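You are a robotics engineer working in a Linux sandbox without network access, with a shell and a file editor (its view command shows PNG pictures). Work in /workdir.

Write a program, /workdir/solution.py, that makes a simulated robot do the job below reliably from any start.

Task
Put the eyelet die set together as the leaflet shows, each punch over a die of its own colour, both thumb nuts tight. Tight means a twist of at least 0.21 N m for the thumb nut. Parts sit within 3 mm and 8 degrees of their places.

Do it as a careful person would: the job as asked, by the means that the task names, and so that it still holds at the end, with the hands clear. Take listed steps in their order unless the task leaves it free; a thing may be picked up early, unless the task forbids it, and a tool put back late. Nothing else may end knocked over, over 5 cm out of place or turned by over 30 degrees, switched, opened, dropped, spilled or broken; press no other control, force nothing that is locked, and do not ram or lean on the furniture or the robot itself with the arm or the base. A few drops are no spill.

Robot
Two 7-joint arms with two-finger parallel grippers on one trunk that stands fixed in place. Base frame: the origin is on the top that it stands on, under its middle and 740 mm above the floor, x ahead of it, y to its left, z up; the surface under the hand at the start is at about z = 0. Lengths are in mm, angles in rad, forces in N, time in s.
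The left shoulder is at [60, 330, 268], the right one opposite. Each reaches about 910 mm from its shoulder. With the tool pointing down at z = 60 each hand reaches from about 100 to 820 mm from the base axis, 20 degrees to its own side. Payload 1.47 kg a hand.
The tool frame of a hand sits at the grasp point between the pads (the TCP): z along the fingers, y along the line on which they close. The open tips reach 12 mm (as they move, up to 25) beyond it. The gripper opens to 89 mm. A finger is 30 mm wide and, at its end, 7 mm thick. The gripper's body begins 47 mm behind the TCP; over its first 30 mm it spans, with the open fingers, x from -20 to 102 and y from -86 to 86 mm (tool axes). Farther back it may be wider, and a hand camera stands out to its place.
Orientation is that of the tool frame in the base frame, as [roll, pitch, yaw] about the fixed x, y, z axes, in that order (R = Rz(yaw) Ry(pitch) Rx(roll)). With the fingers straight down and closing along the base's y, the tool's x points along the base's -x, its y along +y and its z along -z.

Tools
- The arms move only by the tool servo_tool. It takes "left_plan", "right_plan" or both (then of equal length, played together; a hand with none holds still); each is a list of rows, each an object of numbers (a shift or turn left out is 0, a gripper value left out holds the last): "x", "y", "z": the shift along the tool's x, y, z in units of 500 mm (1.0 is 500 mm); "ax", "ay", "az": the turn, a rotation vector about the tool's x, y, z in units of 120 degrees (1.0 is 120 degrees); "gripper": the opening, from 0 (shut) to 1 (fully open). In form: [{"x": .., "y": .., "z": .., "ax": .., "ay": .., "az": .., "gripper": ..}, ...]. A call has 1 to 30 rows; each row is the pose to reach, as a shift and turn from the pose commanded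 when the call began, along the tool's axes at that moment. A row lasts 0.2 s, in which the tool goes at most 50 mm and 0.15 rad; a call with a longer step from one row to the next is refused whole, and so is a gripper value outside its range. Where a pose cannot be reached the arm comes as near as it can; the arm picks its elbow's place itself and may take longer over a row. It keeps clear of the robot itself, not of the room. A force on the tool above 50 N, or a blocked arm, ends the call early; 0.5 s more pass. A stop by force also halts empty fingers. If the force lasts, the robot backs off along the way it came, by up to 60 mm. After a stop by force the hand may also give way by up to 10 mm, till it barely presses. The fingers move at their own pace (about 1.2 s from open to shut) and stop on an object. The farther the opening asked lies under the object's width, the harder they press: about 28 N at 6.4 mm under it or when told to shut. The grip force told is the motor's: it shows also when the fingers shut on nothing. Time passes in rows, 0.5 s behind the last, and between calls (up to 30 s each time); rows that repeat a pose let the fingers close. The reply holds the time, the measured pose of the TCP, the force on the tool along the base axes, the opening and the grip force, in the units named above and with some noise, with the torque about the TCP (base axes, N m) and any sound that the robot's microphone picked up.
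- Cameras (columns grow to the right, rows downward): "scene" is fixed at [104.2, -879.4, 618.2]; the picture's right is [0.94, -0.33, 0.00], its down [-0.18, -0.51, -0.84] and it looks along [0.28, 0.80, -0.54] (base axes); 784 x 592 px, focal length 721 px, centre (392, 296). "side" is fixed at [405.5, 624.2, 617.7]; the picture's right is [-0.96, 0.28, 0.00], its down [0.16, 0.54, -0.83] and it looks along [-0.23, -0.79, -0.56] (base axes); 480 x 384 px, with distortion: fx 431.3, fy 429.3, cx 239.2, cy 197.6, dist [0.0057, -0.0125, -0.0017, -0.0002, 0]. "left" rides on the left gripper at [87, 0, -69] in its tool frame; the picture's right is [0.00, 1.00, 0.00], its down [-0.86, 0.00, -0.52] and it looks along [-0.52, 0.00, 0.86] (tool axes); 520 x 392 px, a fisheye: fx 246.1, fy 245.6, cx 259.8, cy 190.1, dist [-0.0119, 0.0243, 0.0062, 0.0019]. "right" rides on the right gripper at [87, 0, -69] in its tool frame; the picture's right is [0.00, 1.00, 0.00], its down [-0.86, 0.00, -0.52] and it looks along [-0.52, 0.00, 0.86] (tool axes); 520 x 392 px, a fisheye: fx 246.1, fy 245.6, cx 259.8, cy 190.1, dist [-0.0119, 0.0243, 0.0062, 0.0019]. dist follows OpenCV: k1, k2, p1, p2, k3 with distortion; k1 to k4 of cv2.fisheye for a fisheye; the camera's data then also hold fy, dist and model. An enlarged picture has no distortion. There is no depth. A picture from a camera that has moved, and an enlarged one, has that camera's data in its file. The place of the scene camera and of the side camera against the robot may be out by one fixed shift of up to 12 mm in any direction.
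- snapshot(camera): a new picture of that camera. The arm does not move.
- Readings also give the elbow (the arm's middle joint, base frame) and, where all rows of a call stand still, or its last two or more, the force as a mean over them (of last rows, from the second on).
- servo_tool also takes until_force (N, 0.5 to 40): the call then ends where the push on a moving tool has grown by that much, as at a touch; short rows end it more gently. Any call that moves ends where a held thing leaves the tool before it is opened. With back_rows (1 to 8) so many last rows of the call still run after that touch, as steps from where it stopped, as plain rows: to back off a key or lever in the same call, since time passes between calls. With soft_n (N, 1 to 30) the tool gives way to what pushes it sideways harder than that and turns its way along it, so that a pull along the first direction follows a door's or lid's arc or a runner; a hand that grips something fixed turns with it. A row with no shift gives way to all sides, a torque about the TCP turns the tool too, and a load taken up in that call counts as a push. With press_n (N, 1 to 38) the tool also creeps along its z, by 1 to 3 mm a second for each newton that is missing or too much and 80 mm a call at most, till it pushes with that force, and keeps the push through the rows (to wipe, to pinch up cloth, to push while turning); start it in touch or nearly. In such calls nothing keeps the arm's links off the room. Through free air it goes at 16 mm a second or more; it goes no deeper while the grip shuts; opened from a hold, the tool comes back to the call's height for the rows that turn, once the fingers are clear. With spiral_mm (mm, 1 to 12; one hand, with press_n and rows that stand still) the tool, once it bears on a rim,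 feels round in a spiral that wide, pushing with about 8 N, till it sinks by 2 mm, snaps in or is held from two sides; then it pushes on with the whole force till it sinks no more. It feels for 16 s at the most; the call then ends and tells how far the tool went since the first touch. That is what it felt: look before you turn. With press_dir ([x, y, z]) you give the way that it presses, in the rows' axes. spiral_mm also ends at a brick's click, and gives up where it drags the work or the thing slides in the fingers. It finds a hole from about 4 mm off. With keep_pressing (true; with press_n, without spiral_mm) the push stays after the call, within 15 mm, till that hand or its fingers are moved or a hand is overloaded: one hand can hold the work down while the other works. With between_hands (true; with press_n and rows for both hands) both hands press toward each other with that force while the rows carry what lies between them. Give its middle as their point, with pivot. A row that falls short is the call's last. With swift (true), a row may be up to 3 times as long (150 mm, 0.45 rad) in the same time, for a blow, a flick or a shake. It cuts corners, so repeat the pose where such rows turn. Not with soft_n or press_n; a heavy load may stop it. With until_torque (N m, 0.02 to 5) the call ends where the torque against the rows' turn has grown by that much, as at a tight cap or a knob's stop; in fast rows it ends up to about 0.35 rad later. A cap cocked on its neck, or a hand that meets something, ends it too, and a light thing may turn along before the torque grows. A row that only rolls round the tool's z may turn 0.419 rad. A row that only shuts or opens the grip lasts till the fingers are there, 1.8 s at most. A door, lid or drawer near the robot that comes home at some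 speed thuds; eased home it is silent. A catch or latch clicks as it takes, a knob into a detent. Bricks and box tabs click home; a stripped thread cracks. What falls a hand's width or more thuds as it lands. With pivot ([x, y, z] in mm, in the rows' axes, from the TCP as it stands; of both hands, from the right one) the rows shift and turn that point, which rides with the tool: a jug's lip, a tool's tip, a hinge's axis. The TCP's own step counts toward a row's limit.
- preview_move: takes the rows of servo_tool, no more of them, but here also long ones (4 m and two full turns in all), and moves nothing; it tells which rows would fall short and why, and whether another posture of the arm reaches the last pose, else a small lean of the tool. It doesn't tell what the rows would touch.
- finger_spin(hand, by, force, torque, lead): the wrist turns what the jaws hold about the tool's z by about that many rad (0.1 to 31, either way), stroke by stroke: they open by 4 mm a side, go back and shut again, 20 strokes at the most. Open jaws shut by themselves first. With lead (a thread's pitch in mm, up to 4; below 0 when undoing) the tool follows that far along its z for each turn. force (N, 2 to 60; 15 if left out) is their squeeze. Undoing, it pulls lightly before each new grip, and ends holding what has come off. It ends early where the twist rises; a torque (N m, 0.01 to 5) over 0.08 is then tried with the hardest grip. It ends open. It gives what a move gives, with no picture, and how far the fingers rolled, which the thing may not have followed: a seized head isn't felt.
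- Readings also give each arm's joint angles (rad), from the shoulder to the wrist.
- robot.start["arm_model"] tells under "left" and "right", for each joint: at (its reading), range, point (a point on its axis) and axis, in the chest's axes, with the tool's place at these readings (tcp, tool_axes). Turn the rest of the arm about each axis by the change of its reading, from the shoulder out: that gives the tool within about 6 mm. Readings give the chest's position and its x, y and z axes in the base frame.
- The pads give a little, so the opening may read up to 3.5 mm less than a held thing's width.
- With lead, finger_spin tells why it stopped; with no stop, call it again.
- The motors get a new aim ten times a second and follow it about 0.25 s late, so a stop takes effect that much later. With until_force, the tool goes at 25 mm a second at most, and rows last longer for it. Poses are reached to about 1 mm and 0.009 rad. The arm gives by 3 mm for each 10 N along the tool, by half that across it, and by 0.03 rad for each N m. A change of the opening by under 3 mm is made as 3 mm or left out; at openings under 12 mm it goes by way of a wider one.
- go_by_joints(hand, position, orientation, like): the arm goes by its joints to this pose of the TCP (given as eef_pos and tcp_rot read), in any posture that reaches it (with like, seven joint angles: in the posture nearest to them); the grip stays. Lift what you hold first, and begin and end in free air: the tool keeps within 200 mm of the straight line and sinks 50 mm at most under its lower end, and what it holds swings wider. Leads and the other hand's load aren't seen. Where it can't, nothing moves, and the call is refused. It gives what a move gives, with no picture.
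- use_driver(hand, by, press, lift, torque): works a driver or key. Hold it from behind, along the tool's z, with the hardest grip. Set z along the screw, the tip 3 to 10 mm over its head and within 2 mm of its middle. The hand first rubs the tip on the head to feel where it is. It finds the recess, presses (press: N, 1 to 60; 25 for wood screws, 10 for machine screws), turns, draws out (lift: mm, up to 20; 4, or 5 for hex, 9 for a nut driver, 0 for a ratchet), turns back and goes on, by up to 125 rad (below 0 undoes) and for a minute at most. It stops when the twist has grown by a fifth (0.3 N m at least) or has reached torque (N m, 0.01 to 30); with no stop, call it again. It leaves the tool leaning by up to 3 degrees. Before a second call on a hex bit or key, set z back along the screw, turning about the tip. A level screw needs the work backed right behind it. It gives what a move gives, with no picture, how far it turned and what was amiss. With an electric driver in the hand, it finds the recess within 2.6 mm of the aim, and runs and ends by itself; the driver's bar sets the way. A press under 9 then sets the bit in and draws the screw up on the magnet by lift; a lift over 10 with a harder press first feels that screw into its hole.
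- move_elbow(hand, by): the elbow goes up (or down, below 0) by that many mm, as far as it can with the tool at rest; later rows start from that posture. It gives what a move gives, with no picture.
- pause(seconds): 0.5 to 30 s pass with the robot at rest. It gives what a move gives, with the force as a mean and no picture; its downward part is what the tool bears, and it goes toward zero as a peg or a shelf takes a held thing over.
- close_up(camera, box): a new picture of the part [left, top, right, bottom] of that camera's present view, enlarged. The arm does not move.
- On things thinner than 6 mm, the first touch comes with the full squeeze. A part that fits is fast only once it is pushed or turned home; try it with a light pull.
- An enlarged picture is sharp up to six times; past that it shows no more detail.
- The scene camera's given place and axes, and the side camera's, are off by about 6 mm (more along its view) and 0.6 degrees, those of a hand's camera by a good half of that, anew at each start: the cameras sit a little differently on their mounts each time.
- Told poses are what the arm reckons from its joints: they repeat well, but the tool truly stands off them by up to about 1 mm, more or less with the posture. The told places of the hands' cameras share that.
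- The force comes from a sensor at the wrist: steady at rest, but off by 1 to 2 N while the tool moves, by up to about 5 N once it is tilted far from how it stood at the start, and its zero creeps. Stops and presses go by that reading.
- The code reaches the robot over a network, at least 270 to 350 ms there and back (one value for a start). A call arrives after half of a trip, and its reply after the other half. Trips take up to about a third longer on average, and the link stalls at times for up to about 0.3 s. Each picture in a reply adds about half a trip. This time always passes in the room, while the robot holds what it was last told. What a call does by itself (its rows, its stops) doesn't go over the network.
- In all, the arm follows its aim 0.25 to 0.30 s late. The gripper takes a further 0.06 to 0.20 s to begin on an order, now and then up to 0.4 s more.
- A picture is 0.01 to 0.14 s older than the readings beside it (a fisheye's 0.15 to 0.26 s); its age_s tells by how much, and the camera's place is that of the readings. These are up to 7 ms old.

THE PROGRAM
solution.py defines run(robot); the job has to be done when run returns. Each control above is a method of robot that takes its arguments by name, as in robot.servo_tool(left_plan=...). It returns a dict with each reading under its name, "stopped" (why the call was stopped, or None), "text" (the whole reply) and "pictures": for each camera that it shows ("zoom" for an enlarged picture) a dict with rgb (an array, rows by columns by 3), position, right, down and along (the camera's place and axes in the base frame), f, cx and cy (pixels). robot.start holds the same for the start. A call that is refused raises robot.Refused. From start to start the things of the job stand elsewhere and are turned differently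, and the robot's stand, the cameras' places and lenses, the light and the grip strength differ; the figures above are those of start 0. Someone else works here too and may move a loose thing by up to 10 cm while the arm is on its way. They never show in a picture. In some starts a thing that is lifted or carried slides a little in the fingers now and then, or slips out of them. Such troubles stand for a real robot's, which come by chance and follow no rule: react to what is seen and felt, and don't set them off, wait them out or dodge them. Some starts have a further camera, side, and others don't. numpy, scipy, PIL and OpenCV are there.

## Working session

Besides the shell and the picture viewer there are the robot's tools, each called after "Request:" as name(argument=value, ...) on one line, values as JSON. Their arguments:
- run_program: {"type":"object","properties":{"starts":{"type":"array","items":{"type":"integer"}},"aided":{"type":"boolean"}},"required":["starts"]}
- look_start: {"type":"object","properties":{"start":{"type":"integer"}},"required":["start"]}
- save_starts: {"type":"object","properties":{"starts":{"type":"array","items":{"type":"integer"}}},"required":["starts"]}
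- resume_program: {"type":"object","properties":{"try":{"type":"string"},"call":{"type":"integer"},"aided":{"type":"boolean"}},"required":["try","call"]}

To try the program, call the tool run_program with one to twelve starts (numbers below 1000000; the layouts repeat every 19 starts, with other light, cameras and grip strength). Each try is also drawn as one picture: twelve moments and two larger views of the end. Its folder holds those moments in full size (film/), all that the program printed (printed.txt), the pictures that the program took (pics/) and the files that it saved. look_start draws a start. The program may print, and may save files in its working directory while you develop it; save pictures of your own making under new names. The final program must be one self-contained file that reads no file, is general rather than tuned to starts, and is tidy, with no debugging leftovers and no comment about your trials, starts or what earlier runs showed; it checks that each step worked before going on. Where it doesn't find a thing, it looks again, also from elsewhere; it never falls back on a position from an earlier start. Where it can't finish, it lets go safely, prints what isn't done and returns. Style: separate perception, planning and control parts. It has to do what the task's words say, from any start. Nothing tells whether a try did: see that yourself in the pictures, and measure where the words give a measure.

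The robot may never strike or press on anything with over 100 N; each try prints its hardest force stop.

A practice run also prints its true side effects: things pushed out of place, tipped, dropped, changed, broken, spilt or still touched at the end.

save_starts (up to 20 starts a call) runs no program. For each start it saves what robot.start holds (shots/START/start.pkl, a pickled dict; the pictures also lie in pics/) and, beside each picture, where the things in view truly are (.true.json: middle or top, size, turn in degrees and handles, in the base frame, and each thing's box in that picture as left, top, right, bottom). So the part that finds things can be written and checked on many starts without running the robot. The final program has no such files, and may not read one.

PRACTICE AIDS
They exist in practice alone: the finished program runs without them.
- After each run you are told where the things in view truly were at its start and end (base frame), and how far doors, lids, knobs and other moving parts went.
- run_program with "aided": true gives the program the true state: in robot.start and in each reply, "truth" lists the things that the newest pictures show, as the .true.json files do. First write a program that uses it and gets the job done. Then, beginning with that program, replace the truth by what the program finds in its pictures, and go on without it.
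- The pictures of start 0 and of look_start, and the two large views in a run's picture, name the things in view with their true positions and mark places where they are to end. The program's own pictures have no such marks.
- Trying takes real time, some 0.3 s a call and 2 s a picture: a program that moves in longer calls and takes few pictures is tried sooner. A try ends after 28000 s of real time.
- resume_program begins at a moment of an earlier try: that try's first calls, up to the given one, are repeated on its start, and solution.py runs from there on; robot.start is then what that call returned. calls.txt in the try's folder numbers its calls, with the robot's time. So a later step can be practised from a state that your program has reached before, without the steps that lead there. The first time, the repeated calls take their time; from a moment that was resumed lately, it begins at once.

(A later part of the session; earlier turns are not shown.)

View /workdir/runs/002_start0/pics/001_zoom.png

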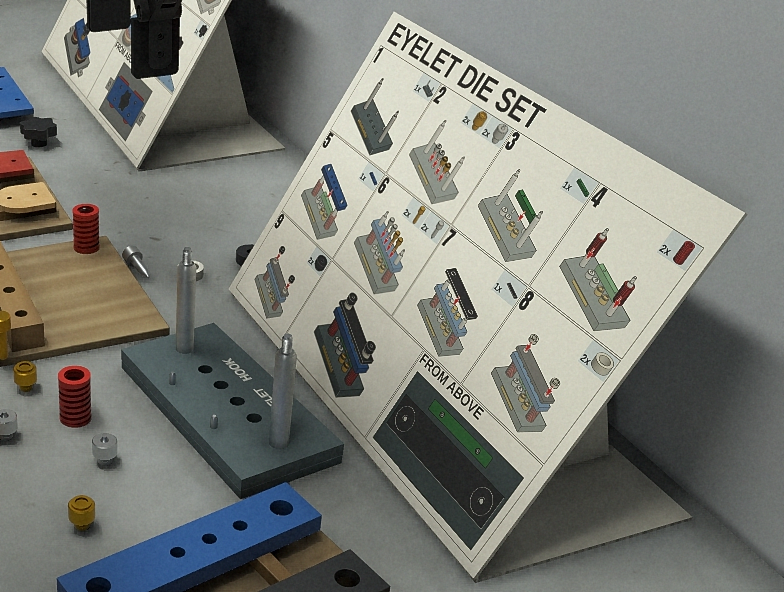

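View /workdir/runs/002_start0/pics/002_zoom.png

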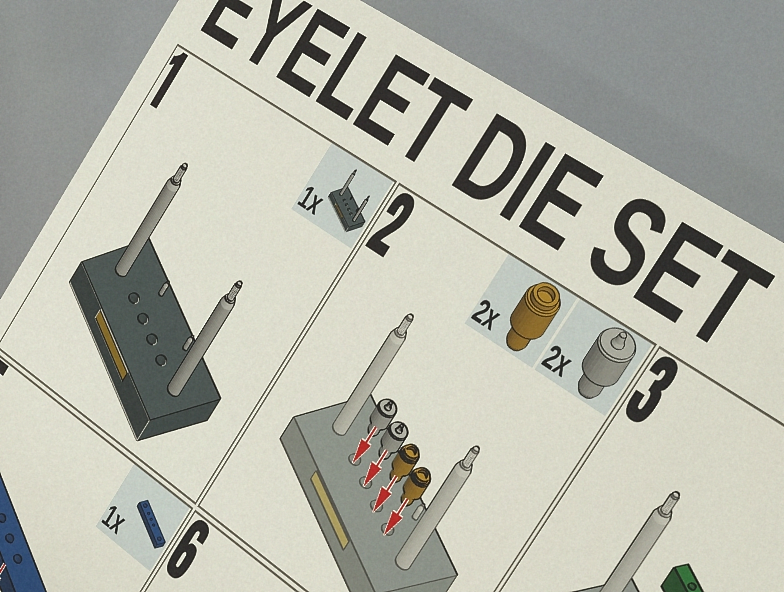

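View /workdir/runs/002_start0/pics/003_zoom.png

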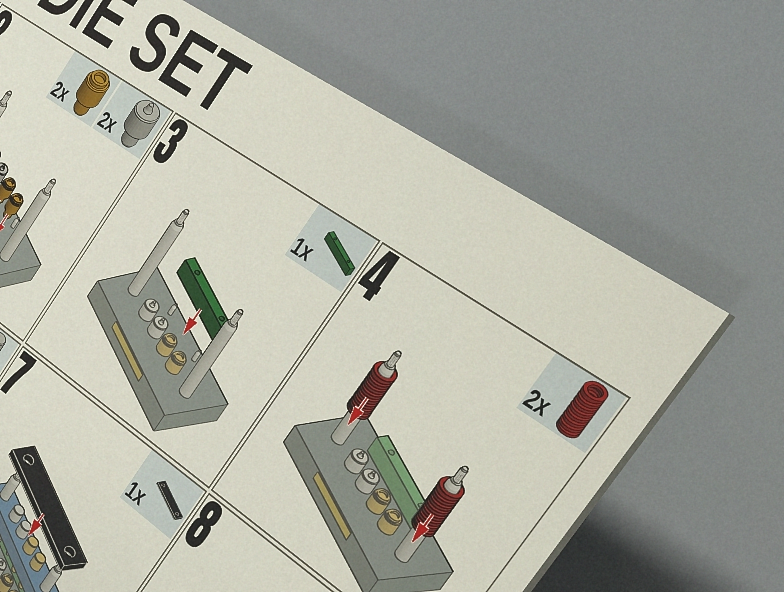

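View /workdir/runs/002_start0/pics/004_zoom.png

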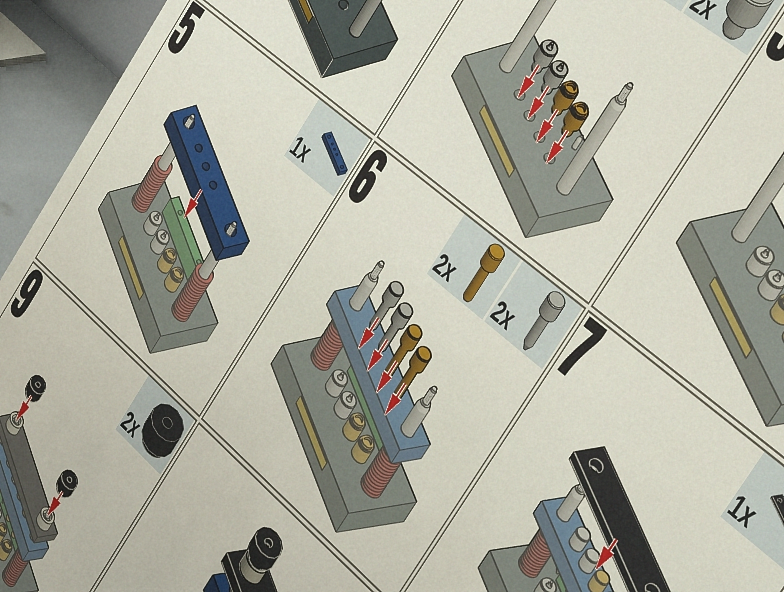

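View /workdir/runs/002_start0/pics/005_zoom.png

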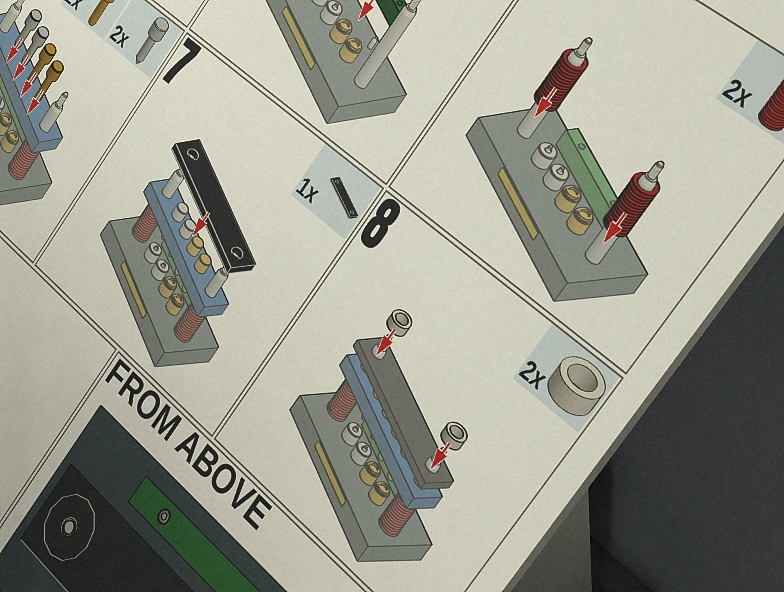

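View /workdir/runs/002_start0/pics/006_zoom.png

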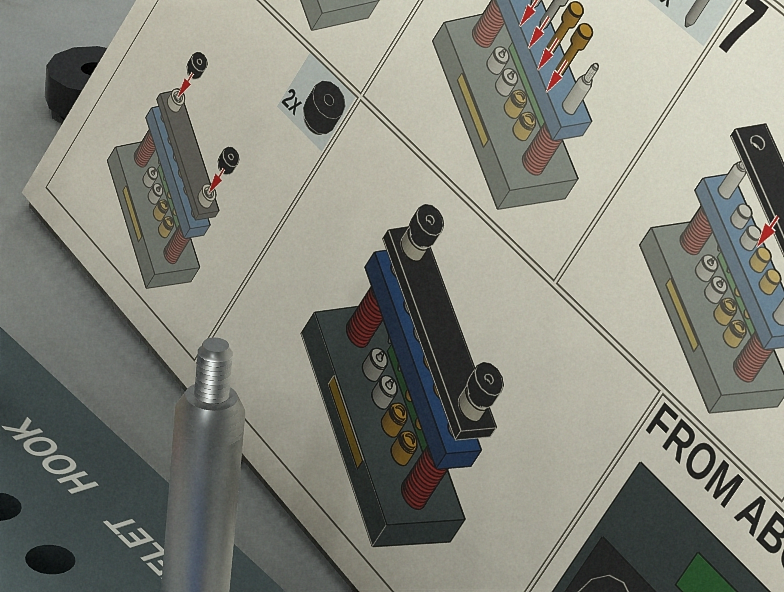

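View /workdir/runs/002_start0/pics/007_zoom.png

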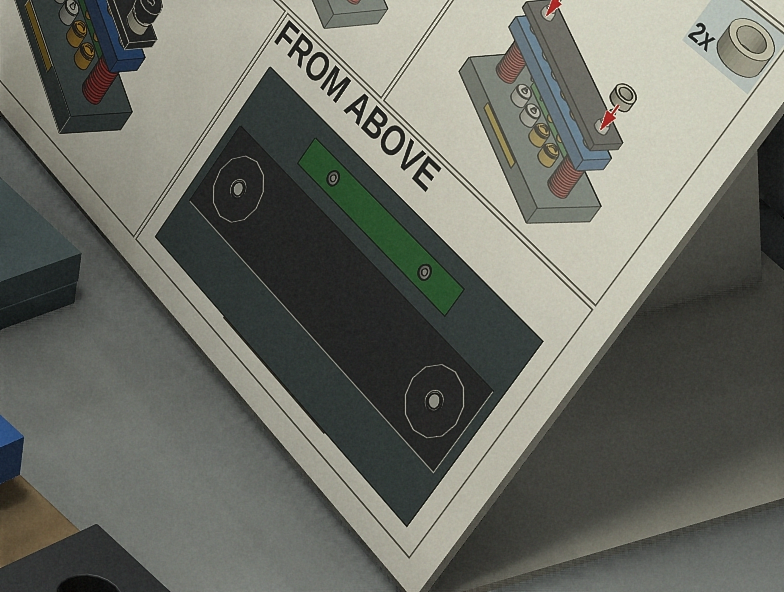

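View /workdir/runs/002_start0/pics/008_zoom.png

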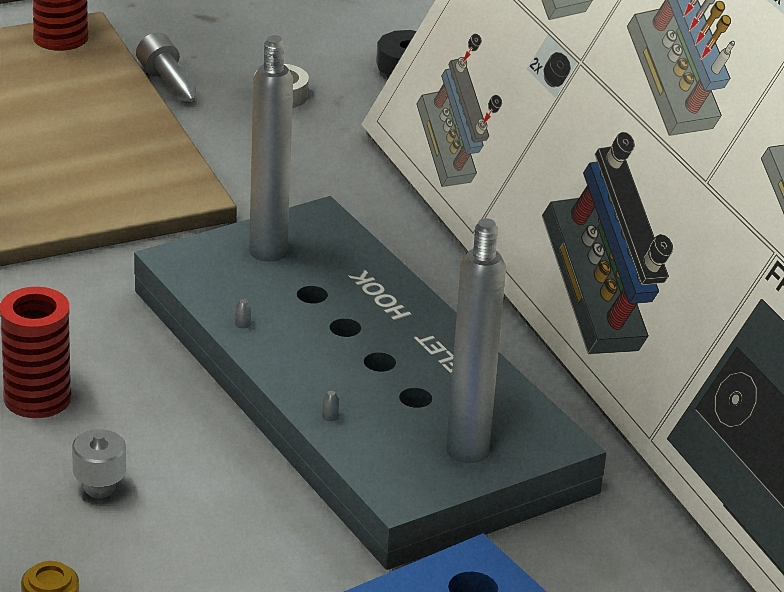

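View /workdir/runs/002_start0/pics/009_zoom.png

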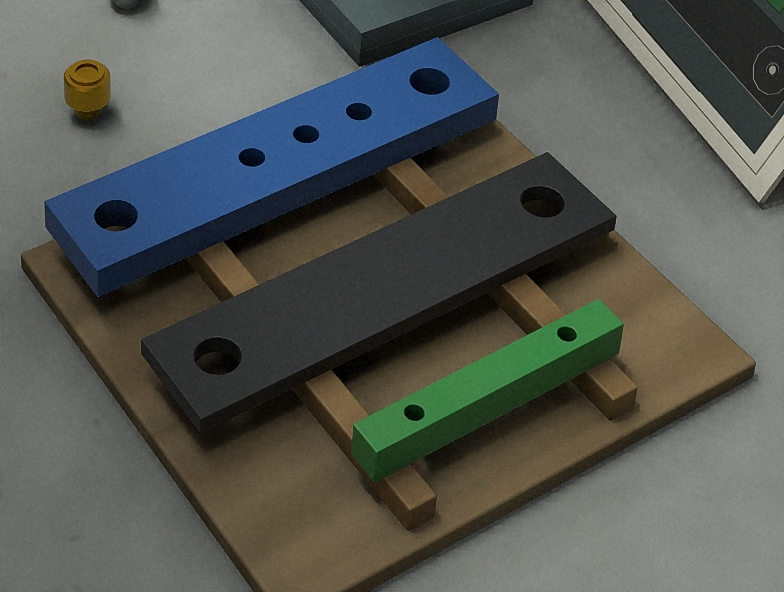

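View /workdir/runs/002_start0/pics/010_zoom.png

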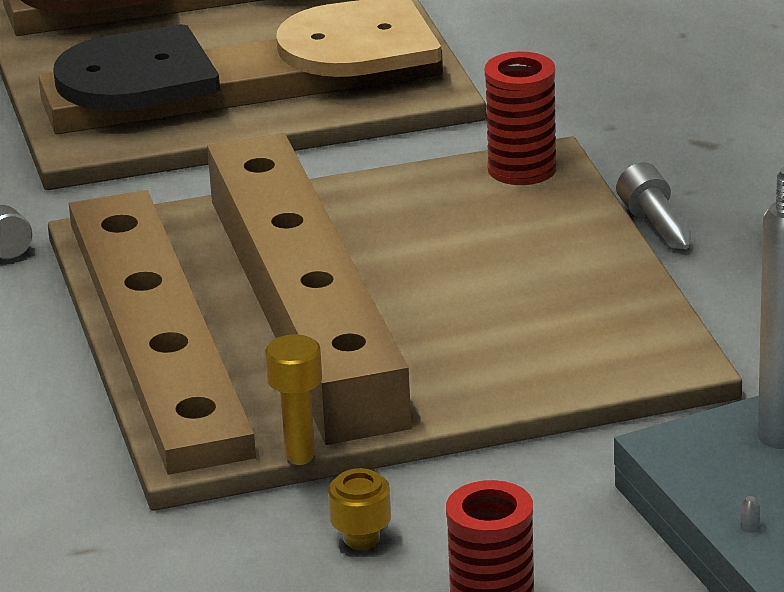

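```bash
cd /workdir; cat > /tmp/a.py <<'EOF'
import json, glob, pickle, numpy as np
for s in range(19):
    things={}
    allt=[]
    for f in sorted(glob.glob(f'shots/{s}/pics/*.true.json')):
        for t in json.load(open(f))['things']:
            key=(t['name'],tuple(t['centre']))
            things[key]=t
    st=pickle.load(open(f'shots/{s}/start.pkl','rb'))
    print('== start',s, list(st['pictures']), st['left_eef_pos'], st['right_eef_pos'], st['chest position'], st['pictures']['scene']['position'])
    for k in sorted(things):
        t=things[k]
        print('  ',t['name'],t['centre'],t['size'],'yaw',t['yaw'],'tilt',t['tilt'],t['foot_top_z'], {a:b for a,b in t.items() if a not in('name','centre','size','yaw','tilt','foot_top_z','box')} or '')
EOF
python3 /tmp/a.py | sed 's/\.0//g'
```

```text
== start 0 ['scene', 'right', 'left', 'side'] [365.2, 141.3, 343.6] [373, -118.5, 329.9] [0, 0.1, 268] [ 104.2 -879.4  618.2]
   die shoe [450, -140, 60] [200, 95, 121] yaw 98 tilt 0 [0, 121] 
   die spring [329, -106, 22] [27, 27, 44] yaw 6 tilt 0 [0, 44] 
   die spring [420, 157, 31] [27, 27, 44] yaw 75 tilt 0 [9, 53] 
   edge fence [378, -449, 29] [110, 14, 16] yaw -168 tilt 0 [21, 37] 
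   eyelet die [267, -112, 13] [20, 20, 26] yaw -117 tilt 0 [0, 26] 
   eyelet die [334, -169, 13] [20, 20, 26] yaw 76 tilt 0 [0, 26] 
   eyelet punch [218, 187, 7] [18, 18, 44] yaw 11 tilt 81 [-5, 20] 
   eyelet punch [460, 109, 7] [18, 18, 44] yaw -173 tilt 81 [-5, 20] 
   hook die [295, -235, 11] [20, 20, 22] yaw -29 tilt 0 [0, 22] 
   hook die [300, -52, 11] [20, 20, 22] yaw 175 tilt 0 [0, 22] 
   hook punch [159, -117, 22] [18, 18, 44] yaw 124 tilt 0 [0, 44] 
   hook punch [290, -11, 31] [18, 18, 44] yaw -87 tilt 0 [9, 53] 
   nylon collar [166, 116, 5] [26, 26, 10] yaw -137 tilt 0 [0, 10] 
   nylon collar [507, 84, 5] [26, 26, 10] yaw 79 tilt 0 [0, 10] 
   punch holder [351, -315, 28] [190, 42, 14] yaw -168 tilt 0 [21, 35] 
   striker plate [366, -388, 25] [190, 42, 8] yaw -168 tilt 0 [21, 29] 
== start 1 ['scene', 'right', 'left', 'side'] [385.9, 61.8, 330.5] [370.7, -277.1, 315.3] [0, 0.2, 267.9] [-237.4  271.3  800.2]
   die shoe [310, -188, 60] [200, 95, 121] yaw -84 tilt 0 [0, 121] 
   die spring [207, -95, 22] [27, 27, 44] yaw 24 tilt 0 [0, 44] 
   die spring [506, 38, 22] [27, 27, 44] yaw 163 tilt 0 [0, 44] 
   edge fence [343, -522, 29] [110, 14, 16] yaw 180 tilt 0 [21, 37] 
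   eyelet die [80, 25, 13] [20, 20, 26] yaw -100 tilt 0 [0, 26] 
   eyelet die [105, -18, 13] [20, 20, 26] yaw 99 tilt 0 [0, 26] 
   eyelet punch [346, 75, 16] [18, 18, 44] yaw -4 tilt 81 [3, 30] 
   eyelet punch [368, 31, 16] [18, 18, 44] yaw 175 tilt 81 [3, 30] 
   hook die [111, -75, 11] [20, 20, 22] yaw -23 tilt 0 [0, 22] 
   hook die [285, 81, 20] [20, 20, 22] yaw -12 tilt 0 [9, 31] 
   hook punch [173, 150, 22] [18, 18, 44] yaw -148 tilt 0 [0, 44] 
   hook punch [208, -237, 22] [18, 18, 44] yaw 142 tilt 0 [0, 44] 
   nylon collar [338, 133, 11] [26, 26, 10] yaw 109 tilt 33 [-2, 24] 
   nylon collar [442, -234, 5] [26, 26, 10] yaw 131 tilt 0 [0, 10] 
   punch holder [344, -386, 28] [190, 42, 14] yaw 180 tilt 0 [21, 35] 
   striker plate [344, -460, 25] [190, 42, 8] yaw 180 tilt 0 [21, 29] 
== start 2 ['scene', 'right', 'left', 'side'] [385, 71.8, 321.8] [387, -253.3, 296.4] [-0, -0, 268] [-272.7  293.1  859. ]
   die shoe [138, -165, 60] [200, 95, 121] yaw -27 tilt 0 [0, 121] 
   die spring [71, 53, 22] [27, 27, 44] yaw -178 tilt 0 [0, 44] 
   die spring [291, 216, 22] [27, 27, 44] yaw 179 tilt 89 [5, 39] 
   edge fence [343, -481, 29] [110, 14, 16] yaw -166 tilt 0 [21, 37] 
   eyelet die [114, 164, 13] [20, 20, 26] yaw 136 tilt 0 [0, 26] 
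   eyelet die [474, 80, 13] [20, 20, 26] yaw -44 tilt 0 [0, 26] 
   eyelet punch [160, -28, 7] [18, 18, 44] yaw 78 tilt 81 [-5, 20] 
   eyelet punch [170, 199, 7] [18, 18, 44] yaw -78 tilt 81 [-5, 20] 
   hook die [315, 22, 20] [20, 20, 22] yaw -64 tilt 0 [9, 31] 
   hook die [378, -261, 11] [20, 20, 22] yaw -56 tilt 0 [0, 22] 
   hook punch [116, 77, 22] [18, 18, 44] yaw 72 tilt 0 [0, 44] 
   hook punch [381, 53, 31] [18, 18, 44] yaw -61 tilt 0 [9, 53] 
   nylon collar [396, 108, 14] [26, 26, 10] yaw 160 tilt 0 [9, 19] 
   nylon collar [446, 167, 5] [26, 26, 10] yaw -73 tilt 0 [0, 10] 
   punch holder [309, -349, 28] [190, 42, 14] yaw -166 tilt 0 [21, 35] 
   striker plate [328, -420, 25] [190, 42, 8] yaw -166 tilt 0 [21, 29] 
== start 3 ['scene', 'right', 'left', 'side'] [462.1, -12.6, 310.8] [403.5, -497.9, 271.9] [0, 0, 268] [ 50.9  59.1 983.6]
   die shoe [291, -216, 60] [200, 95, 121] yaw -85 tilt 0 [0, 121] 
   die spring [108, 174, 22] [27, 27, 44] yaw 87 tilt 0 [0, 44] 
   die spring [310, -28, 31] [27, 27, 44] yaw 157 tilt 0 [9, 53] 
   edge fence [305, -500, 29] [110, 14, 16] yaw 179 tilt 0 [21, 37] 
   eyelet die [120, 114, 13] [20, 20, 26] yaw -100 tilt 0 [0, 26] 
   eyelet die [396, -167, 13] [20, 20, 26] yaw 158 tilt 0 [0, 26] 
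   eyelet punch [165, 7, 7] [18, 18, 44] yaw -15 tilt 81 [-5, 20] 
   eyelet punch [440, 4, 7] [18, 18, 44] yaw 44 tilt 81 [-5, 20] 
   hook die [93, -119, 11] [20, 20, 22] yaw 152 tilt 0 [0, 22] 
   hook die [170, -294, 11] [20, 20, 22] yaw -3 tilt 0 [0, 22] 
   hook punch [402, -255, 22] [18, 18, 44] yaw -174 tilt 0 [0, 44] 
   hook punch [514, 70, 22] [18, 18, 44] yaw -31 tilt 0 [0, 44] 
   nylon collar [45, -172, 5] [26, 26, 10] yaw -158 tilt 0 [0, 10] 
   nylon collar [140, -91, 5] [26, 26, 10] yaw -88 tilt 0 [0, 10] 
   punch holder [307, -364, 28] [190, 42, 14] yaw 179 tilt 0 [21, 35] 
   striker plate [306, -438, 25] [190, 42, 8] yaw 179 tilt 0 [21, 29] 
== start 4 ['scene', 'right', 'left', 'side'] [375.3, 271.9, 310.7] [385.9, -67.5, 336.3] [-0.2, -0, 268.1] [-208.4  473.3  821.1]
   die shoe [321, -100, 60] [200, 95, 121] yaw -90 tilt 0 [0, 121] 
   die spring [138, 53, 22] [27, 27, 44] yaw 97 tilt 0 [0, 44] 
   die spring [447, -61, 22] [27, 27, 44] yaw -125 tilt 0 [0, 44] 
   edge fence [246, -436, 29] [110, 14, 16] yaw 171 tilt 0 [21, 37] 
   eyelet die [189, 86, 13] [20, 20, 26] yaw -23 tilt 0 [0, 26] 
   eyelet die [500, 9, 13] [20, 20, 26] yaw -159 tilt 0 [0, 26] 
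   eyelet punch [192, 255, 7] [18, 18, 44] yaw 28 tilt 81 [-5, 20] 
   eyelet punch [257, 23, 12] [18, 18, 44] yaw 21 tilt 98 [-2, 26] 
   hook die [231, -90, 11] [20, 20, 22] yaw 38 tilt 0 [0, 22] 
   hook die [450, -13, 11] [20, 20, 22] yaw 29 tilt 0 [0, 22] 
   hook punch [67, 71, 22] [18, 18, 44] yaw -141 tilt 0 [0, 44] 
   hook punch [419, 55, 31] [18, 18, 44] yaw 118 tilt 0 [9, 53] 
   nylon collar [167, -161, 5] [26, 26, 10] yaw 18 tilt 0 [0, 10] 
   nylon collar [509, 234, 5] [26, 26, 10] yaw 122 tilt 0 [0, 10] 
   punch holder [268, -301, 28] [190, 42, 14] yaw 171 tilt 0 [21, 35] 
   striker plate [256, -374, 25] [190, 42, 8] yaw 171 tilt 0 [21, 29] 
== start 5 ['scene', 'right', 'left', 'side'] [374.2, 115.2, 318.3] [369.9, -278.9, 359.9] [0, 0.2, 268.1] [-137.7 -528.5  863.6]
   die shoe [151, -132, 60] [200, 95, 121] yaw 0 tilt 0 [0, 121] 
   die spring [112, 0, 22] [27, 27, 44] yaw 156 tilt 0 [0, 44] 
   die spring [487, -26, 22] [27, 27, 44] yaw -102 tilt 0 [0, 44] 
   edge fence [278, -408, 29] [110, 14, 16] yaw 158 tilt 0 [21, 37] 
   eyelet die [352, 117, 22] [20, 20, 26] yaw -162 tilt 0 [9, 35] 
   eyelet die [434, 128, 22] [20, 20, 26] yaw 166 tilt 0 [9, 35] 
   eyelet punch [165, 167, 7] [18, 18, 44] yaw 137 tilt 81 [-5, 20] 
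   eyelet punch [413, 246, 7] [18, 18, 44] yaw 61 tilt 81 [-8, 23] 
   hook die [331, 234, 11] [20, 20, 22] yaw 87 tilt 0 [0, 22] 
   hook die [485, -85, 11] [20, 20, 22] yaw -123 tilt 0 [0, 22] 
   hook punch [442, -50, 22] [18, 18, 44] yaw 137 tilt 0 [0, 44] 
   hook punch [476, 33, 22] [18, 18, 44] yaw 99 tilt 0 [0, 44] 
   nylon collar [292, -94, 5] [26, 26, 10] yaw -77 tilt 0 [0, 10] 
   nylon collar [323, -6, 5] [26, 26, 10] yaw -88 tilt 0 [0, 10] 
   punch holder [327, -281, 28] [190, 42, 14] yaw 158 tilt 0 [21, 35] 
   striker plate [300, -350, 25] [190, 42, 8] yaw 158 tilt 0 [21, 29] 
== start 6 ['scene', 'right', 'left', 'side'] [372.1, 122.2, 339.8] [400.7, -231.6, 301.6] [-0, 0.2, 267.8] [-103.4  367.4  907.9]
   die shoe [225, -209, 60] [200, 95, 121] yaw -55 tilt 0 [0, 121] 
   die spring [462, -241, 22] [27, 27, 44] yaw 82 tilt 0 [0, 44] 
   die spring [492, -1, 22] [27, 27, 44] yaw -101 tilt 0 [0, 44] 
   edge fence [315, -510, 29] [110, 14, 16] yaw 179 tilt 0 [21, 37] 
   eyelet die [482, -190, 13] [20, 20, 26] yaw 132 tilt 0 [0, 26] 
   eyelet die [485, -116, 13] [20, 20, 26] yaw -164 tilt 0 [0, 26] 
   eyelet punch [378, 134, 12] [18, 18, 44] yaw -132 tilt 99 [-2, 27] 
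   eyelet punch [384, -120, 7] [18, 18, 44] yaw 152 tilt 81 [-5, 20] 
   hook die [261, -34, 20] [20, 20, 22] yaw 90 tilt 0 [9, 31] 
   hook die [403, -16, 20] [20, 20, 22] yaw 150 tilt 0 [9, 31] 
   hook punch [86, 30, 22] [18, 18, 44] yaw 54 tilt 0 [0, 44] 
   hook punch [101, -110, 22] [18, 18, 44] yaw -66 tilt 0 [0, 44] 
   nylon collar [485, 61, 5] [26, 26, 10] yaw -127 tilt 0 [0, 10] 
   nylon collar [565, 132, 5] [26, 26, 10] yaw -32 tilt 0 [0, 10] 
   punch holder [318, -374, 28] [190, 42, 14] yaw 179 tilt 0 [21, 35] 
   striker plate [316, -448, 25] [190, 42, 8] yaw 179 tilt 0 [21, 29] 
== start 7 ['scene', 'right', 'left', 'side'] [374.1, 115.7, 346.3] [349.8, -176.3, 335.1] [0, 0.1, 268.1] [170.  680.5 483.4]
   die shoe [347, -116, 60] [200, 95, 121] yaw -85 tilt 0 [0, 121] 
   die spring [134, 213, 22] [27, 27, 44] yaw -110 tilt 0 [0, 44] 
   die spring [478, 218, 13] [27, 27, 44] yaw -89 tilt 90 [-3, 30] 
   edge fence [245, -436, 29] [110, 14, 16] yaw 165 tilt 0 [21, 37] 
   eyelet die [413, 92, 22] [20, 20, 26] yaw 56 tilt 0 [9, 35] 
   eyelet die [440, -19, 13] [20, 20, 26] yaw -31 tilt 0 [0, 26] 
   eyelet punch [242, -21, 7] [18, 18, 44] yaw -137 tilt 81 [-5, 20] 
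   eyelet punch [455, 142, 12] [18, 18, 44] yaw -70 tilt 61 [-6, 31] 
   hook die [169, 16, 11] [20, 20, 22] yaw 64 tilt 0 [0, 22] 
   hook die [174, 159, 11] [20, 20, 22] yaw -23 tilt 0 [0, 22] 
   hook punch [296, 14, 22] [18, 18, 44] yaw 91 tilt 0 [0, 44] 
   hook punch [493, -59, 22] [18, 18, 44] yaw -43 tilt 0 [0, 44] 
   nylon collar [385, 226, 14] [26, 26, 10] yaw 64 tilt 0 [9, 19] 
   nylon collar [555, 189, 5] [26, 26, 10] yaw -64 tilt 0 [0, 10] 
   punch holder [280, -305, 28] [190, 42, 14] yaw 165 tilt 0 [21, 35] 
   striker plate [261, -376, 25] [190, 42, 8] yaw 165 tilt 0 [21, 29] 
== start 8 ['scene', 'right', 'left', 'side'] [372.6, 121.5, 323.8] [357.9, -158.4, 385.7] [0.1, 0.1, 268.1] [233.3 644.1 841.5]
   die shoe [346, -30, 60] [200, 95, 121] yaw -177 tilt 0 [0, 121] 
   die spring [379, 64, 22] [27, 27, 44] yaw -108 tilt 0 [0, 44] 
   die spring [575, 314, 22] [27, 27, 44] yaw 44 tilt 0 [0, 44] 
   edge fence [282, -308, 29] [110, 14, 16] yaw -168 tilt 0 [21, 37] 
   eyelet die [104, 51, 13] [20, 20, 26] yaw 73 tilt 0 [0, 26] 
   eyelet die [177, 354, 13] [20, 20, 26] yaw 16 tilt 0 [0, 26] 
   eyelet punch [313, 65, 7] [18, 18, 44] yaw 165 tilt 81 [-5, 20] 
   eyelet punch [480, 81, 7] [18, 18, 44] yaw 27 tilt 81 [-5, 20] 
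   hook die [183, 87, 11] [20, 20, 22] yaw -83 tilt 0 [0, 22] 
   hook die [427, 268, 20] [20, 20, 22] yaw -123 tilt 0 [9, 31] 
   hook punch [197, -60, 22] [18, 18, 44] yaw 110 tilt 0 [0, 44] 
   hook punch [265, 66, 22] [18, 18, 44] yaw 172 tilt 0 [0, 44] 
   nylon collar [475, 148, 5] [26, 26, 10] yaw -91 tilt 0 [0, 10] 
   nylon collar [482, 18, 5] [26, 26, 10] yaw 105 tilt 0 [0, 10] 
   punch holder [254, -175, 28] [190, 42, 14] yaw -168 tilt 0 [21, 35] 
   striker plate [270, -248, 25] [190, 42, 8] yaw -168 tilt 0 [21, 29] 
== start 9 ['scene', 'right', 'left', 'side'] [317.1, 42.3, 377.4] [363.1, -287, 329.5] [0.1, 0.1, 268] [470.5 417.8 868.5]
   die shoe [280, -172, 60] [200, 95, 121] yaw 180 tilt 0 [0, 121] 
   die spring [273, -31, 22] [27, 27, 44] yaw -73 tilt 0 [0, 44] 
   die spring [378, 183, 31] [27, 27, 44] yaw 73 tilt 0 [9, 53] 
   edge fence [315, -422, 29] [110, 14, 16] yaw 166 tilt 0 [21, 37] 
   eyelet die [449, -106, 13] [20, 20, 26] yaw -120 tilt 0 [0, 26] 
   eyelet die [557, 165, 13] [20, 20, 26] yaw -111 tilt 0 [0, 26] 
   eyelet punch [203, 179, 7] [18, 18, 44] yaw 84 tilt 81 [-5, 20] 
   eyelet punch [473, 40, 7] [18, 18, 44] yaw -9 tilt 81 [-6, 21] 
   hook die [201, 84, 11] [20, 20, 22] yaw 146 tilt 0 [0, 22] 
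   hook die [459, -20, 11] [20, 20, 22] yaw 76 tilt 0 [0, 22] 
   hook punch [162, 246, 22] [18, 18, 44] yaw -135 tilt 0 [0, 44] 
   hook punch [433, -186, 22] [18, 18, 44] yaw -2 tilt 0 [0, 44] 
   nylon collar [337, -15, 5] [26, 26, 10] yaw 135 tilt 0 [0, 10] 
   nylon collar [491, 186, 5] [26, 26, 10] yaw -10 tilt 0 [0, 10] 
   punch holder [347, -290, 28] [190, 42, 14] yaw 166 tilt 0 [21, 35] 
   striker plate [330, -362, 25] [190, 42, 8] yaw 166 tilt 0 [21, 29] 
== start 10 ['scene', 'right', 'left', 'side'] [384.2, 76.5, 318.9] [437.9, -359.7, 309.2] [-0, -0.1, 267.9] [-299.6  309.1 1249.2]
   die shoe [339, -199, 60] [200, 95, 121] yaw 103 tilt 0 [0, 121] 
   die spring [491, 30, 22] [27, 27, 44] yaw 88 tilt 0 [0, 44] 
   die spring [553, 28, 22] [27, 27, 44] yaw -69 tilt 0 [0, 44] 
   edge fence [371, -536, 29] [110, 14, 16] yaw -154 tilt 0 [21, 37] 
   eyelet die [216, -103, 13] [20, 20, 26] yaw 13 tilt 0 [0, 26] 
   eyelet die [349, 141, 13] [20, 20, 26] yaw 7 tilt 0 [0, 26] 
   eyelet punch [200, 67, 7] [18, 18, 44] yaw 137 tilt 81 [-5, 20] 
   eyelet punch [394, 18, 16] [18, 18, 44] yaw -100 tilt 81 [4, 29] 
   hook die [162, -35, 11] [20, 20, 22] yaw 93 tilt 0 [0, 22] 
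   hook die [483, -175, 11] [20, 20, 22] yaw 19 tilt 0 [0, 22] 
   hook punch [205, -228, 22] [18, 18, 44] yaw -1 tilt 0 [0, 44] 
   hook punch [238, -276, 22] [18, 18, 44] yaw 122 tilt 0 [0, 44] 
   nylon collar [167, 193, 5] [26, 26, 10] yaw 71 tilt 0 [0, 10] 
   nylon collar [533, 108, 5] [26, 26, 10] yaw 124 tilt 0 [0, 10] 
   punch holder [311, -414, 28] [190, 42, 14] yaw -154 tilt 0 [21, 35] 
   striker plate [344, -480, 25] [190, 42, 8] yaw -154 tilt 0 [21, 29] 
== start 11 ['scene', 'right', 'left', 'side'] [360, 290.7, 366.7] [463, -14.5, 338.3] [-0, 0.1, 267.9] [ 118.2 -702.9  743. ]
   die shoe [339, -29, 60] [200, 95, 121] yaw -167 tilt 0 [0, 121] 
   die spring [339, 49, 13] [27, 27, 44] yaw -1 tilt 90 [-6, 32] 
   die spring [557, 263, 22] [27, 27, 44] yaw 106 tilt 0 [0, 44] 
   edge fence [332, -349, 29] [110, 14, 16] yaw -179 tilt 0 [21, 37] 
   eyelet die [182, 44, 13] [20, 20, 26] yaw 177 tilt 0 [0, 26] 
   eyelet die [355, 147, 22] [20, 20, 26] yaw -97 tilt 0 [9, 35] 
   eyelet punch [453, 304, 7] [18, 18, 44] yaw -107 tilt 81 [-5, 20] 
   eyelet punch [481, -1, 7] [18, 18, 44] yaw 45 tilt 81 [-5, 20] 
   hook die [326, -130, 11] [20, 20, 22] yaw -16 tilt 0 [0, 22] 
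   hook die [498, 226, 11] [20, 20, 22] yaw 104 tilt 0 [0, 22] 
   hook punch [191, 290, 22] [18, 18, 44] yaw -116 tilt 0 [0, 44] 
   hook punch [216, 271, 7] [18, 18, 44] yaw 79 tilt 83 [-8, 23] 
   nylon collar [168, 151, 5] [26, 26, 10] yaw -137 tilt 0 [0, 10] 
   nylon collar [189, -17, 5] [26, 26, 10] yaw 152 tilt 0 [0, 10] 
   punch holder [331, -213, 28] [190, 42, 14] yaw -179 tilt 0 [21, 35] 
   striker plate [332, -287, 25] [190, 42, 8] yaw -179 tilt 0 [21, 29] 
== start 12 ['scene', 'right', 'left', 'side'] [355.6, 164.4, 341.3] [437, -153.2, 297.1] [-0.1, 0, 267.9] [-121.1  412.4  762. ]
   die shoe [321, -100, 60] [200, 95, 121] yaw -90 tilt 0 [0, 121] 
   die spring [376, 126, 31] [27, 27, 44] yaw 10 tilt 0 [9, 53] 
   die spring [600, 196, 22] [27, 27, 44] yaw -81 tilt 0 [0, 44] 
   edge fence [359, -425, 29] [110, 14, 16] yaw -171 tilt 0 [21, 37] 
   eyelet die [103, -8, 13] [20, 20, 26] yaw -67 tilt 0 [0, 26] 
   eyelet die [200, -118, 13] [20, 20, 26] yaw -113 tilt 0 [0, 26] 
   eyelet punch [213, 135, 7] [18, 18, 44] yaw 105 tilt 81 [-8, 23] 
   eyelet punch [245, 15, 7] [18, 18, 44] yaw 14 tilt 81 [-6, 21] 
   hook die [184, -44, 11] [20, 20, 22] yaw -65 tilt 0 [0, 22] 
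   hook die [394, -36, 11] [20, 20, 22] yaw -177 tilt 0 [0, 22] 
   hook punch [422, -161, 22] [18, 18, 44] yaw -1 tilt 0 [0, 44] 
   hook punch [521, 251, 22] [18, 18, 44] yaw -10 tilt 0 [0, 44] 
   nylon collar [408, -93, 5] [26, 26, 10] yaw 140 tilt 0 [0, 10] 
   nylon collar [477, 132, 5] [26, 26, 10] yaw 49 tilt 0 [0, 10] 
   punch holder [338, -290, 28] [190, 42, 14] yaw -171 tilt 0 [21, 35] 
   striker plate [350, -363, 25] [190, 42, 8] yaw -171 tilt 0 [21, 29] 
== start 13 ['scene', 'right', 'left', 'side'] [323.1, 221.2, 385.3] [376.1, -109.9, 333.5] [-0, -0.1, 268.1] [565.7 635.2 717. ]
   die shoe [265, -68, 60] [200, 95, 121] yaw 2 tilt 0 [0, 121] 
   die spring [446, -27, 22] [27, 27, 44] yaw 169 tilt 0 [0, 44] 
   die spring [522, 301, 22] [27, 27, 44] yaw -90 tilt 0 [0, 44] 
   edge fence [263, -333, 29] [110, 14, 16] yaw 173 tilt 0 [21, 37] 
   eyelet die [161, 103, 13] [20, 20, 26] yaw 70 tilt 0 [0, 26] 
   eyelet die [486, 37, 13] [20, 20, 26] yaw -36 tilt 0 [0, 26] 
   eyelet punch [162, 295, 7] [18, 18, 44] yaw 43 tilt 81 [-5, 20] 
   eyelet punch [494, 222, 7] [18, 18, 44] yaw 174 tilt 81 [-6, 21] 
   hook die [328, 338, 11] [20, 20, 22] yaw -91 tilt 0 [0, 22] 
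   hook die [407, 197, 20] [20, 20, 22] yaw -56 tilt 0 [9, 31] 
   hook punch [398, 2, 22] [18, 18, 44] yaw -1 tilt 0 [0, 44] 
   hook punch [485, 174, 22] [18, 18, 44] yaw 131 tilt 0 [0, 44] 
   nylon collar [225, 28, 5] [26, 26, 10] yaw 85 tilt 0 [0, 10] 
   nylon collar [291, 35, 5] [26, 26, 10] yaw -164 tilt 0 [0, 10] 
   punch holder [280, -198, 28] [190, 42, 14] yaw 173 tilt 0 [21, 35] 
   striker plate [271, -272, 25] [190, 42, 8] yaw 173 tilt 0 [21, 29] 
== start 14 ['scene', 'right', 'left', 'side'] [376.6, 106.7, 298.1] [390.9, -247.8, 347.9] [0.1, -0.1, 268] [-207.3  324.5  787.1]
   die shoe [231, -193, 60] [200, 95, 121] yaw -77 tilt 0 [0, 121] 
   die spring [379, 72, 31] [27, 27, 44] yaw 32 tilt 0 [9, 53] 
   die spring [492, -44, 22] [27, 27, 44] yaw 140 tilt 0 [0, 44] 
   edge fence [301, -508, 29] [110, 14, 16] yaw -174 tilt 0 [21, 37] 
   eyelet die [232, -43, 13] [20, 20, 26] yaw -112 tilt 0 [0, 26] 
   eyelet die [551, 76, 13] [20, 20, 26] yaw -69 tilt 0 [0, 26] 
   eyelet punch [282, 147, 7] [18, 18, 44] yaw 47 tilt 81 [-8, 23] 
   eyelet punch [477, -177, 7] [18, 18, 44] yaw 122 tilt 81 [-5, 20] 
   hook die [89, -72, 11] [20, 20, 22] yaw 40 tilt 0 [0, 22] 
   hook die [138, 148, 11] [20, 20, 22] yaw 89 tilt 0 [0, 22] 
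   hook punch [205, 169, 22] [18, 18, 44] yaw -168 tilt 0 [0, 44] 
   hook punch [492, 128, 22] [18, 18, 44] yaw 48 tilt 0 [0, 44] 
   nylon collar [408, -173, 5] [26, 26, 10] yaw -147 tilt 0 [0, 10] 
   nylon collar [490, 51, 5] [26, 26, 10] yaw -119 tilt 0 [0, 10] 
   punch holder [287, -373, 28] [190, 42, 14] yaw -174 tilt 0 [21, 35] 
   striker plate [295, -446, 25] [190, 42, 8] yaw -174 tilt 0 [21, 29] 
== start 15 ['scene', 'right', 'left', 'side'] [383.3, 79.9, 384.7] [461.3, -359, 304.6] [-0, 0.1, 268.1] [-193.4  285.1  801.1]
   die shoe [280, -218, 60] [200, 95, 121] yaw -94 tilt 0 [0, 121] 
   die spring [422, 122, 31] [27, 27, 44] yaw -165 tilt 0 [9, 53] 
   die spring [463, -178, 22] [27, 27, 44] yaw -100 tilt 0 [0, 44] 
   edge fence [264, -542, 29] [110, 14, 16] yaw 176 tilt 0 [21, 37] 
   eyelet die [192, 116, 13] [20, 20, 26] yaw -106 tilt 0 [0, 26] 
   eyelet die [454, -106, 13] [20, 20, 26] yaw 93 tilt 0 [0, 26] 
   eyelet punch [294, 142, 7] [18, 18, 44] yaw -83 tilt 81 [-5, 20] 
   eyelet punch [513, 55, 7] [18, 18, 44] yaw -120 tilt 81 [-5, 20] 
   hook die [105, -114, 11] [20, 20, 22] yaw 170 tilt 0 [0, 22] 
   hook die [379, -109, 11] [20, 20, 22] yaw 88 tilt 0 [0, 22] 
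   hook punch [174, 16, 22] [18, 18, 44] yaw 65 tilt 0 [0, 44] 
   hook punch [331, 149, 12] [18, 18, 44] yaw 55 tilt 68 [-6, 31] 
   nylon collar [135, -178, 5] [26, 26, 10] yaw 6 tilt 0 [0, 10] 
   nylon collar [186, 61, 5] [26, 26, 10] yaw -14 tilt 0 [0, 10] 
   punch holder [274, -406, 28] [190, 42, 14] yaw 176 tilt 0 [21, 35] 
   striker plate [268, -480, 25] [190, 42, 8] yaw 176 tilt 0 [21, 29] 
== start 16 ['scene', 'right', 'left', 'side'] [384.8, 72.8, 388.1] [375.2, -270.8, 333.2] [-0.1, -0.3, 268.2] [ -66.2 -520.5  842.7]
   die shoe [284, -184, 60] [200, 95, 121] yaw 179 tilt 0 [0, 121] 
   die spring [455, -66, 22] [27, 27, 44] yaw -102 tilt 0 [0, 44] 
   die spring [524, 90, 22] [27, 27, 44] yaw -131 tilt 0 [0, 44] 
   edge fence [346, -434, 29] [110, 14, 16] yaw 174 tilt 0 [21, 37] 
   eyelet die [191, 205, 13] [20, 20, 26] yaw -117 tilt 0 [0, 26] 
   eyelet die [318, -52, 13] [20, 20, 26] yaw -24 tilt 0 [0, 26] 
   eyelet punch [155, 25, 7] [18, 18, 44] yaw -173 tilt 81 [-5, 20] 
   eyelet punch [284, 68, 16] [18, 18, 44] yaw -18 tilt 81 [1, 32] 
   hook die [162, 67, 11] [20, 20, 22] yaw 48 tilt 0 [0, 22] 
   hook die [367, -75, 11] [20, 20, 22] yaw 161 tilt 0 [0, 22] 
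   hook punch [148, 129, 22] [18, 18, 44] yaw -41 tilt 0 [0, 44] 
   hook punch [279, -54, 22] [18, 18, 44] yaw 169 tilt 0 [0, 44] 
   nylon collar [244, 184, 11] [26, 26, 10] yaw 87 tilt 29 [0, 22] 
   nylon collar [385, 1, 14] [26, 26, 10] yaw -76 tilt 0 [9, 19] 
   punch holder [361, -299, 28] [190, 42, 14] yaw 174 tilt 0 [21, 35] 
   striker plate [353, -372, 25] [190, 42, 8] yaw 174 tilt 0 [21, 29] 
== start 17 ['scene', 'right', 'left', 'side'] [451, 104, 279.9] [445, -283.1, 246.8] [-0.1, -0.1, 268] [ 118.8  -72.1 1049.7]
   die shoe [328, -103, 60] [200, 95, 121] yaw -84 tilt 0 [0, 121] 
   die spring [166, 102, 22] [27, 27, 44] yaw -92 tilt 0 [0, 44] 
   die spring [380, 152, 31] [27, 27, 44] yaw 173 tilt 0 [9, 53] 
   edge fence [385, -438, 29] [110, 14, 16] yaw 175 tilt 0 [21, 37] 
   eyelet die [197, -17, 13] [20, 20, 26] yaw 172 tilt 0 [0, 26] 
   eyelet die [499, 117, 13] [20, 20, 26] yaw -139 tilt 0 [0, 26] 
   eyelet punch [440, -135, 7] [18, 18, 44] yaw -180 tilt 81 [-5, 20] 
   eyelet punch [456, 268, 7] [18, 18, 44] yaw -44 tilt 81 [-5, 20] 
   hook die [190, 206, 11] [20, 20, 22] yaw 41 tilt 0 [0, 22] 
   hook die [416, -9, 11] [20, 20, 22] yaw 55 tilt 0 [0, 22] 
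   hook punch [207, -99, 22] [18, 18, 44] yaw -36 tilt 0 [0, 44] 
   hook punch [228, -220, 22] [18, 18, 44] yaw -155 tilt 0 [0, 44] 
   nylon collar [130, -21, 5] [26, 26, 10] yaw -148 tilt 0 [0, 10] 
   nylon collar [423, -75, 5] [26, 26, 10] yaw 179 tilt 0 [0, 10] 
   punch holder [396, -303, 28] [190, 42, 14] yaw 175 tilt 0 [21, 35] 
   striker plate [390, -377, 25] [190, 42, 8] yaw 175 tilt 0 [21, 29] 
== start 18 ['scene', 'right', 'left', 'side'] [356.8, 161.4, 336.8] [436.6, -154, 289.3] [0.1, -0, 268.2] [ 490.8  842.8 1040.8]
   die shoe [272, -57, 60] [200, 95, 121] yaw -90 tilt 0 [0, 121] 
   die spring [365, -81, 22] [27, 27, 44] yaw -79 tilt 0 [0, 44] 
   die spring [446, 41, 22] [27, 27, 44] yaw -75 tilt 0 [0, 44] 
   edge fence [316, -378, 29] [110, 14, 16] yaw -175 tilt 0 [21, 37] 
   eyelet die [347, 306, 13] [20, 20, 26] yaw -33 tilt 164 [-3, 29] 
   eyelet die [489, 207, 13] [20, 20, 26] yaw 76 tilt 0 [0, 26] 
   eyelet punch [121, 38, 7] [18, 18, 44] yaw -132 tilt 81 [-5, 20] 
   eyelet punch [413, -63, 7] [18, 18, 44] yaw 160 tilt 81 [-5, 20] 
   hook die [357, 117, 20] [20, 20, 22] yaw -34 tilt 0 [9, 31] 
   hook die [462, 319, 11] [20, 20, 22] yaw 136 tilt 0 [0, 22] 
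   hook punch [159, 270, 22] [18, 18, 44] yaw -142 tilt 0 [0, 44] 
   hook punch [427, -29, 22] [18, 18, 44] yaw 67 tilt 0 [0, 44] 
   nylon collar [145, -109, 5] [26, 26, 10] yaw 126 tilt 0 [0, 10] 
   nylon collar [171, 195, 10] [26, 26, 10] yaw 135 tilt 27 [-3, 23] 
   punch holder [305, -242, 28] [190, 42, 14] yaw -175 tilt 0 [21, 35] 
   striker plate [311, -316, 25] [190, 42, 8] yaw -175 tilt 0 [21, 29] 
```

```bash
cd /workdir; mkdir -p view; cat > /tmp/m.py <<'EOF'
import cv2, numpy as np, pickle
for g,ss in enumerate([range(1,5),range(5,9),range(9,13),range(13,17),[17,18,0,0]]):
    ims=[]
    for s in ss:
        st=pickle.load(open(f'shots/{s}/start.pkl','rb'))
        im=st['pictures']['scene']['rgb'][:,:,::-1].copy()
        cv2.putText(im,str(s),(10,30),0,1,(0,255,255),2)
        ims.append(im)
    cv2.imwrite(f'view/scenes{g}.png',np.vstack([np.hstack(ims[:2]),np.hstack(ims[2:])]))
EOF
python3 /tmp/m.py
```

```text
(no output)
```

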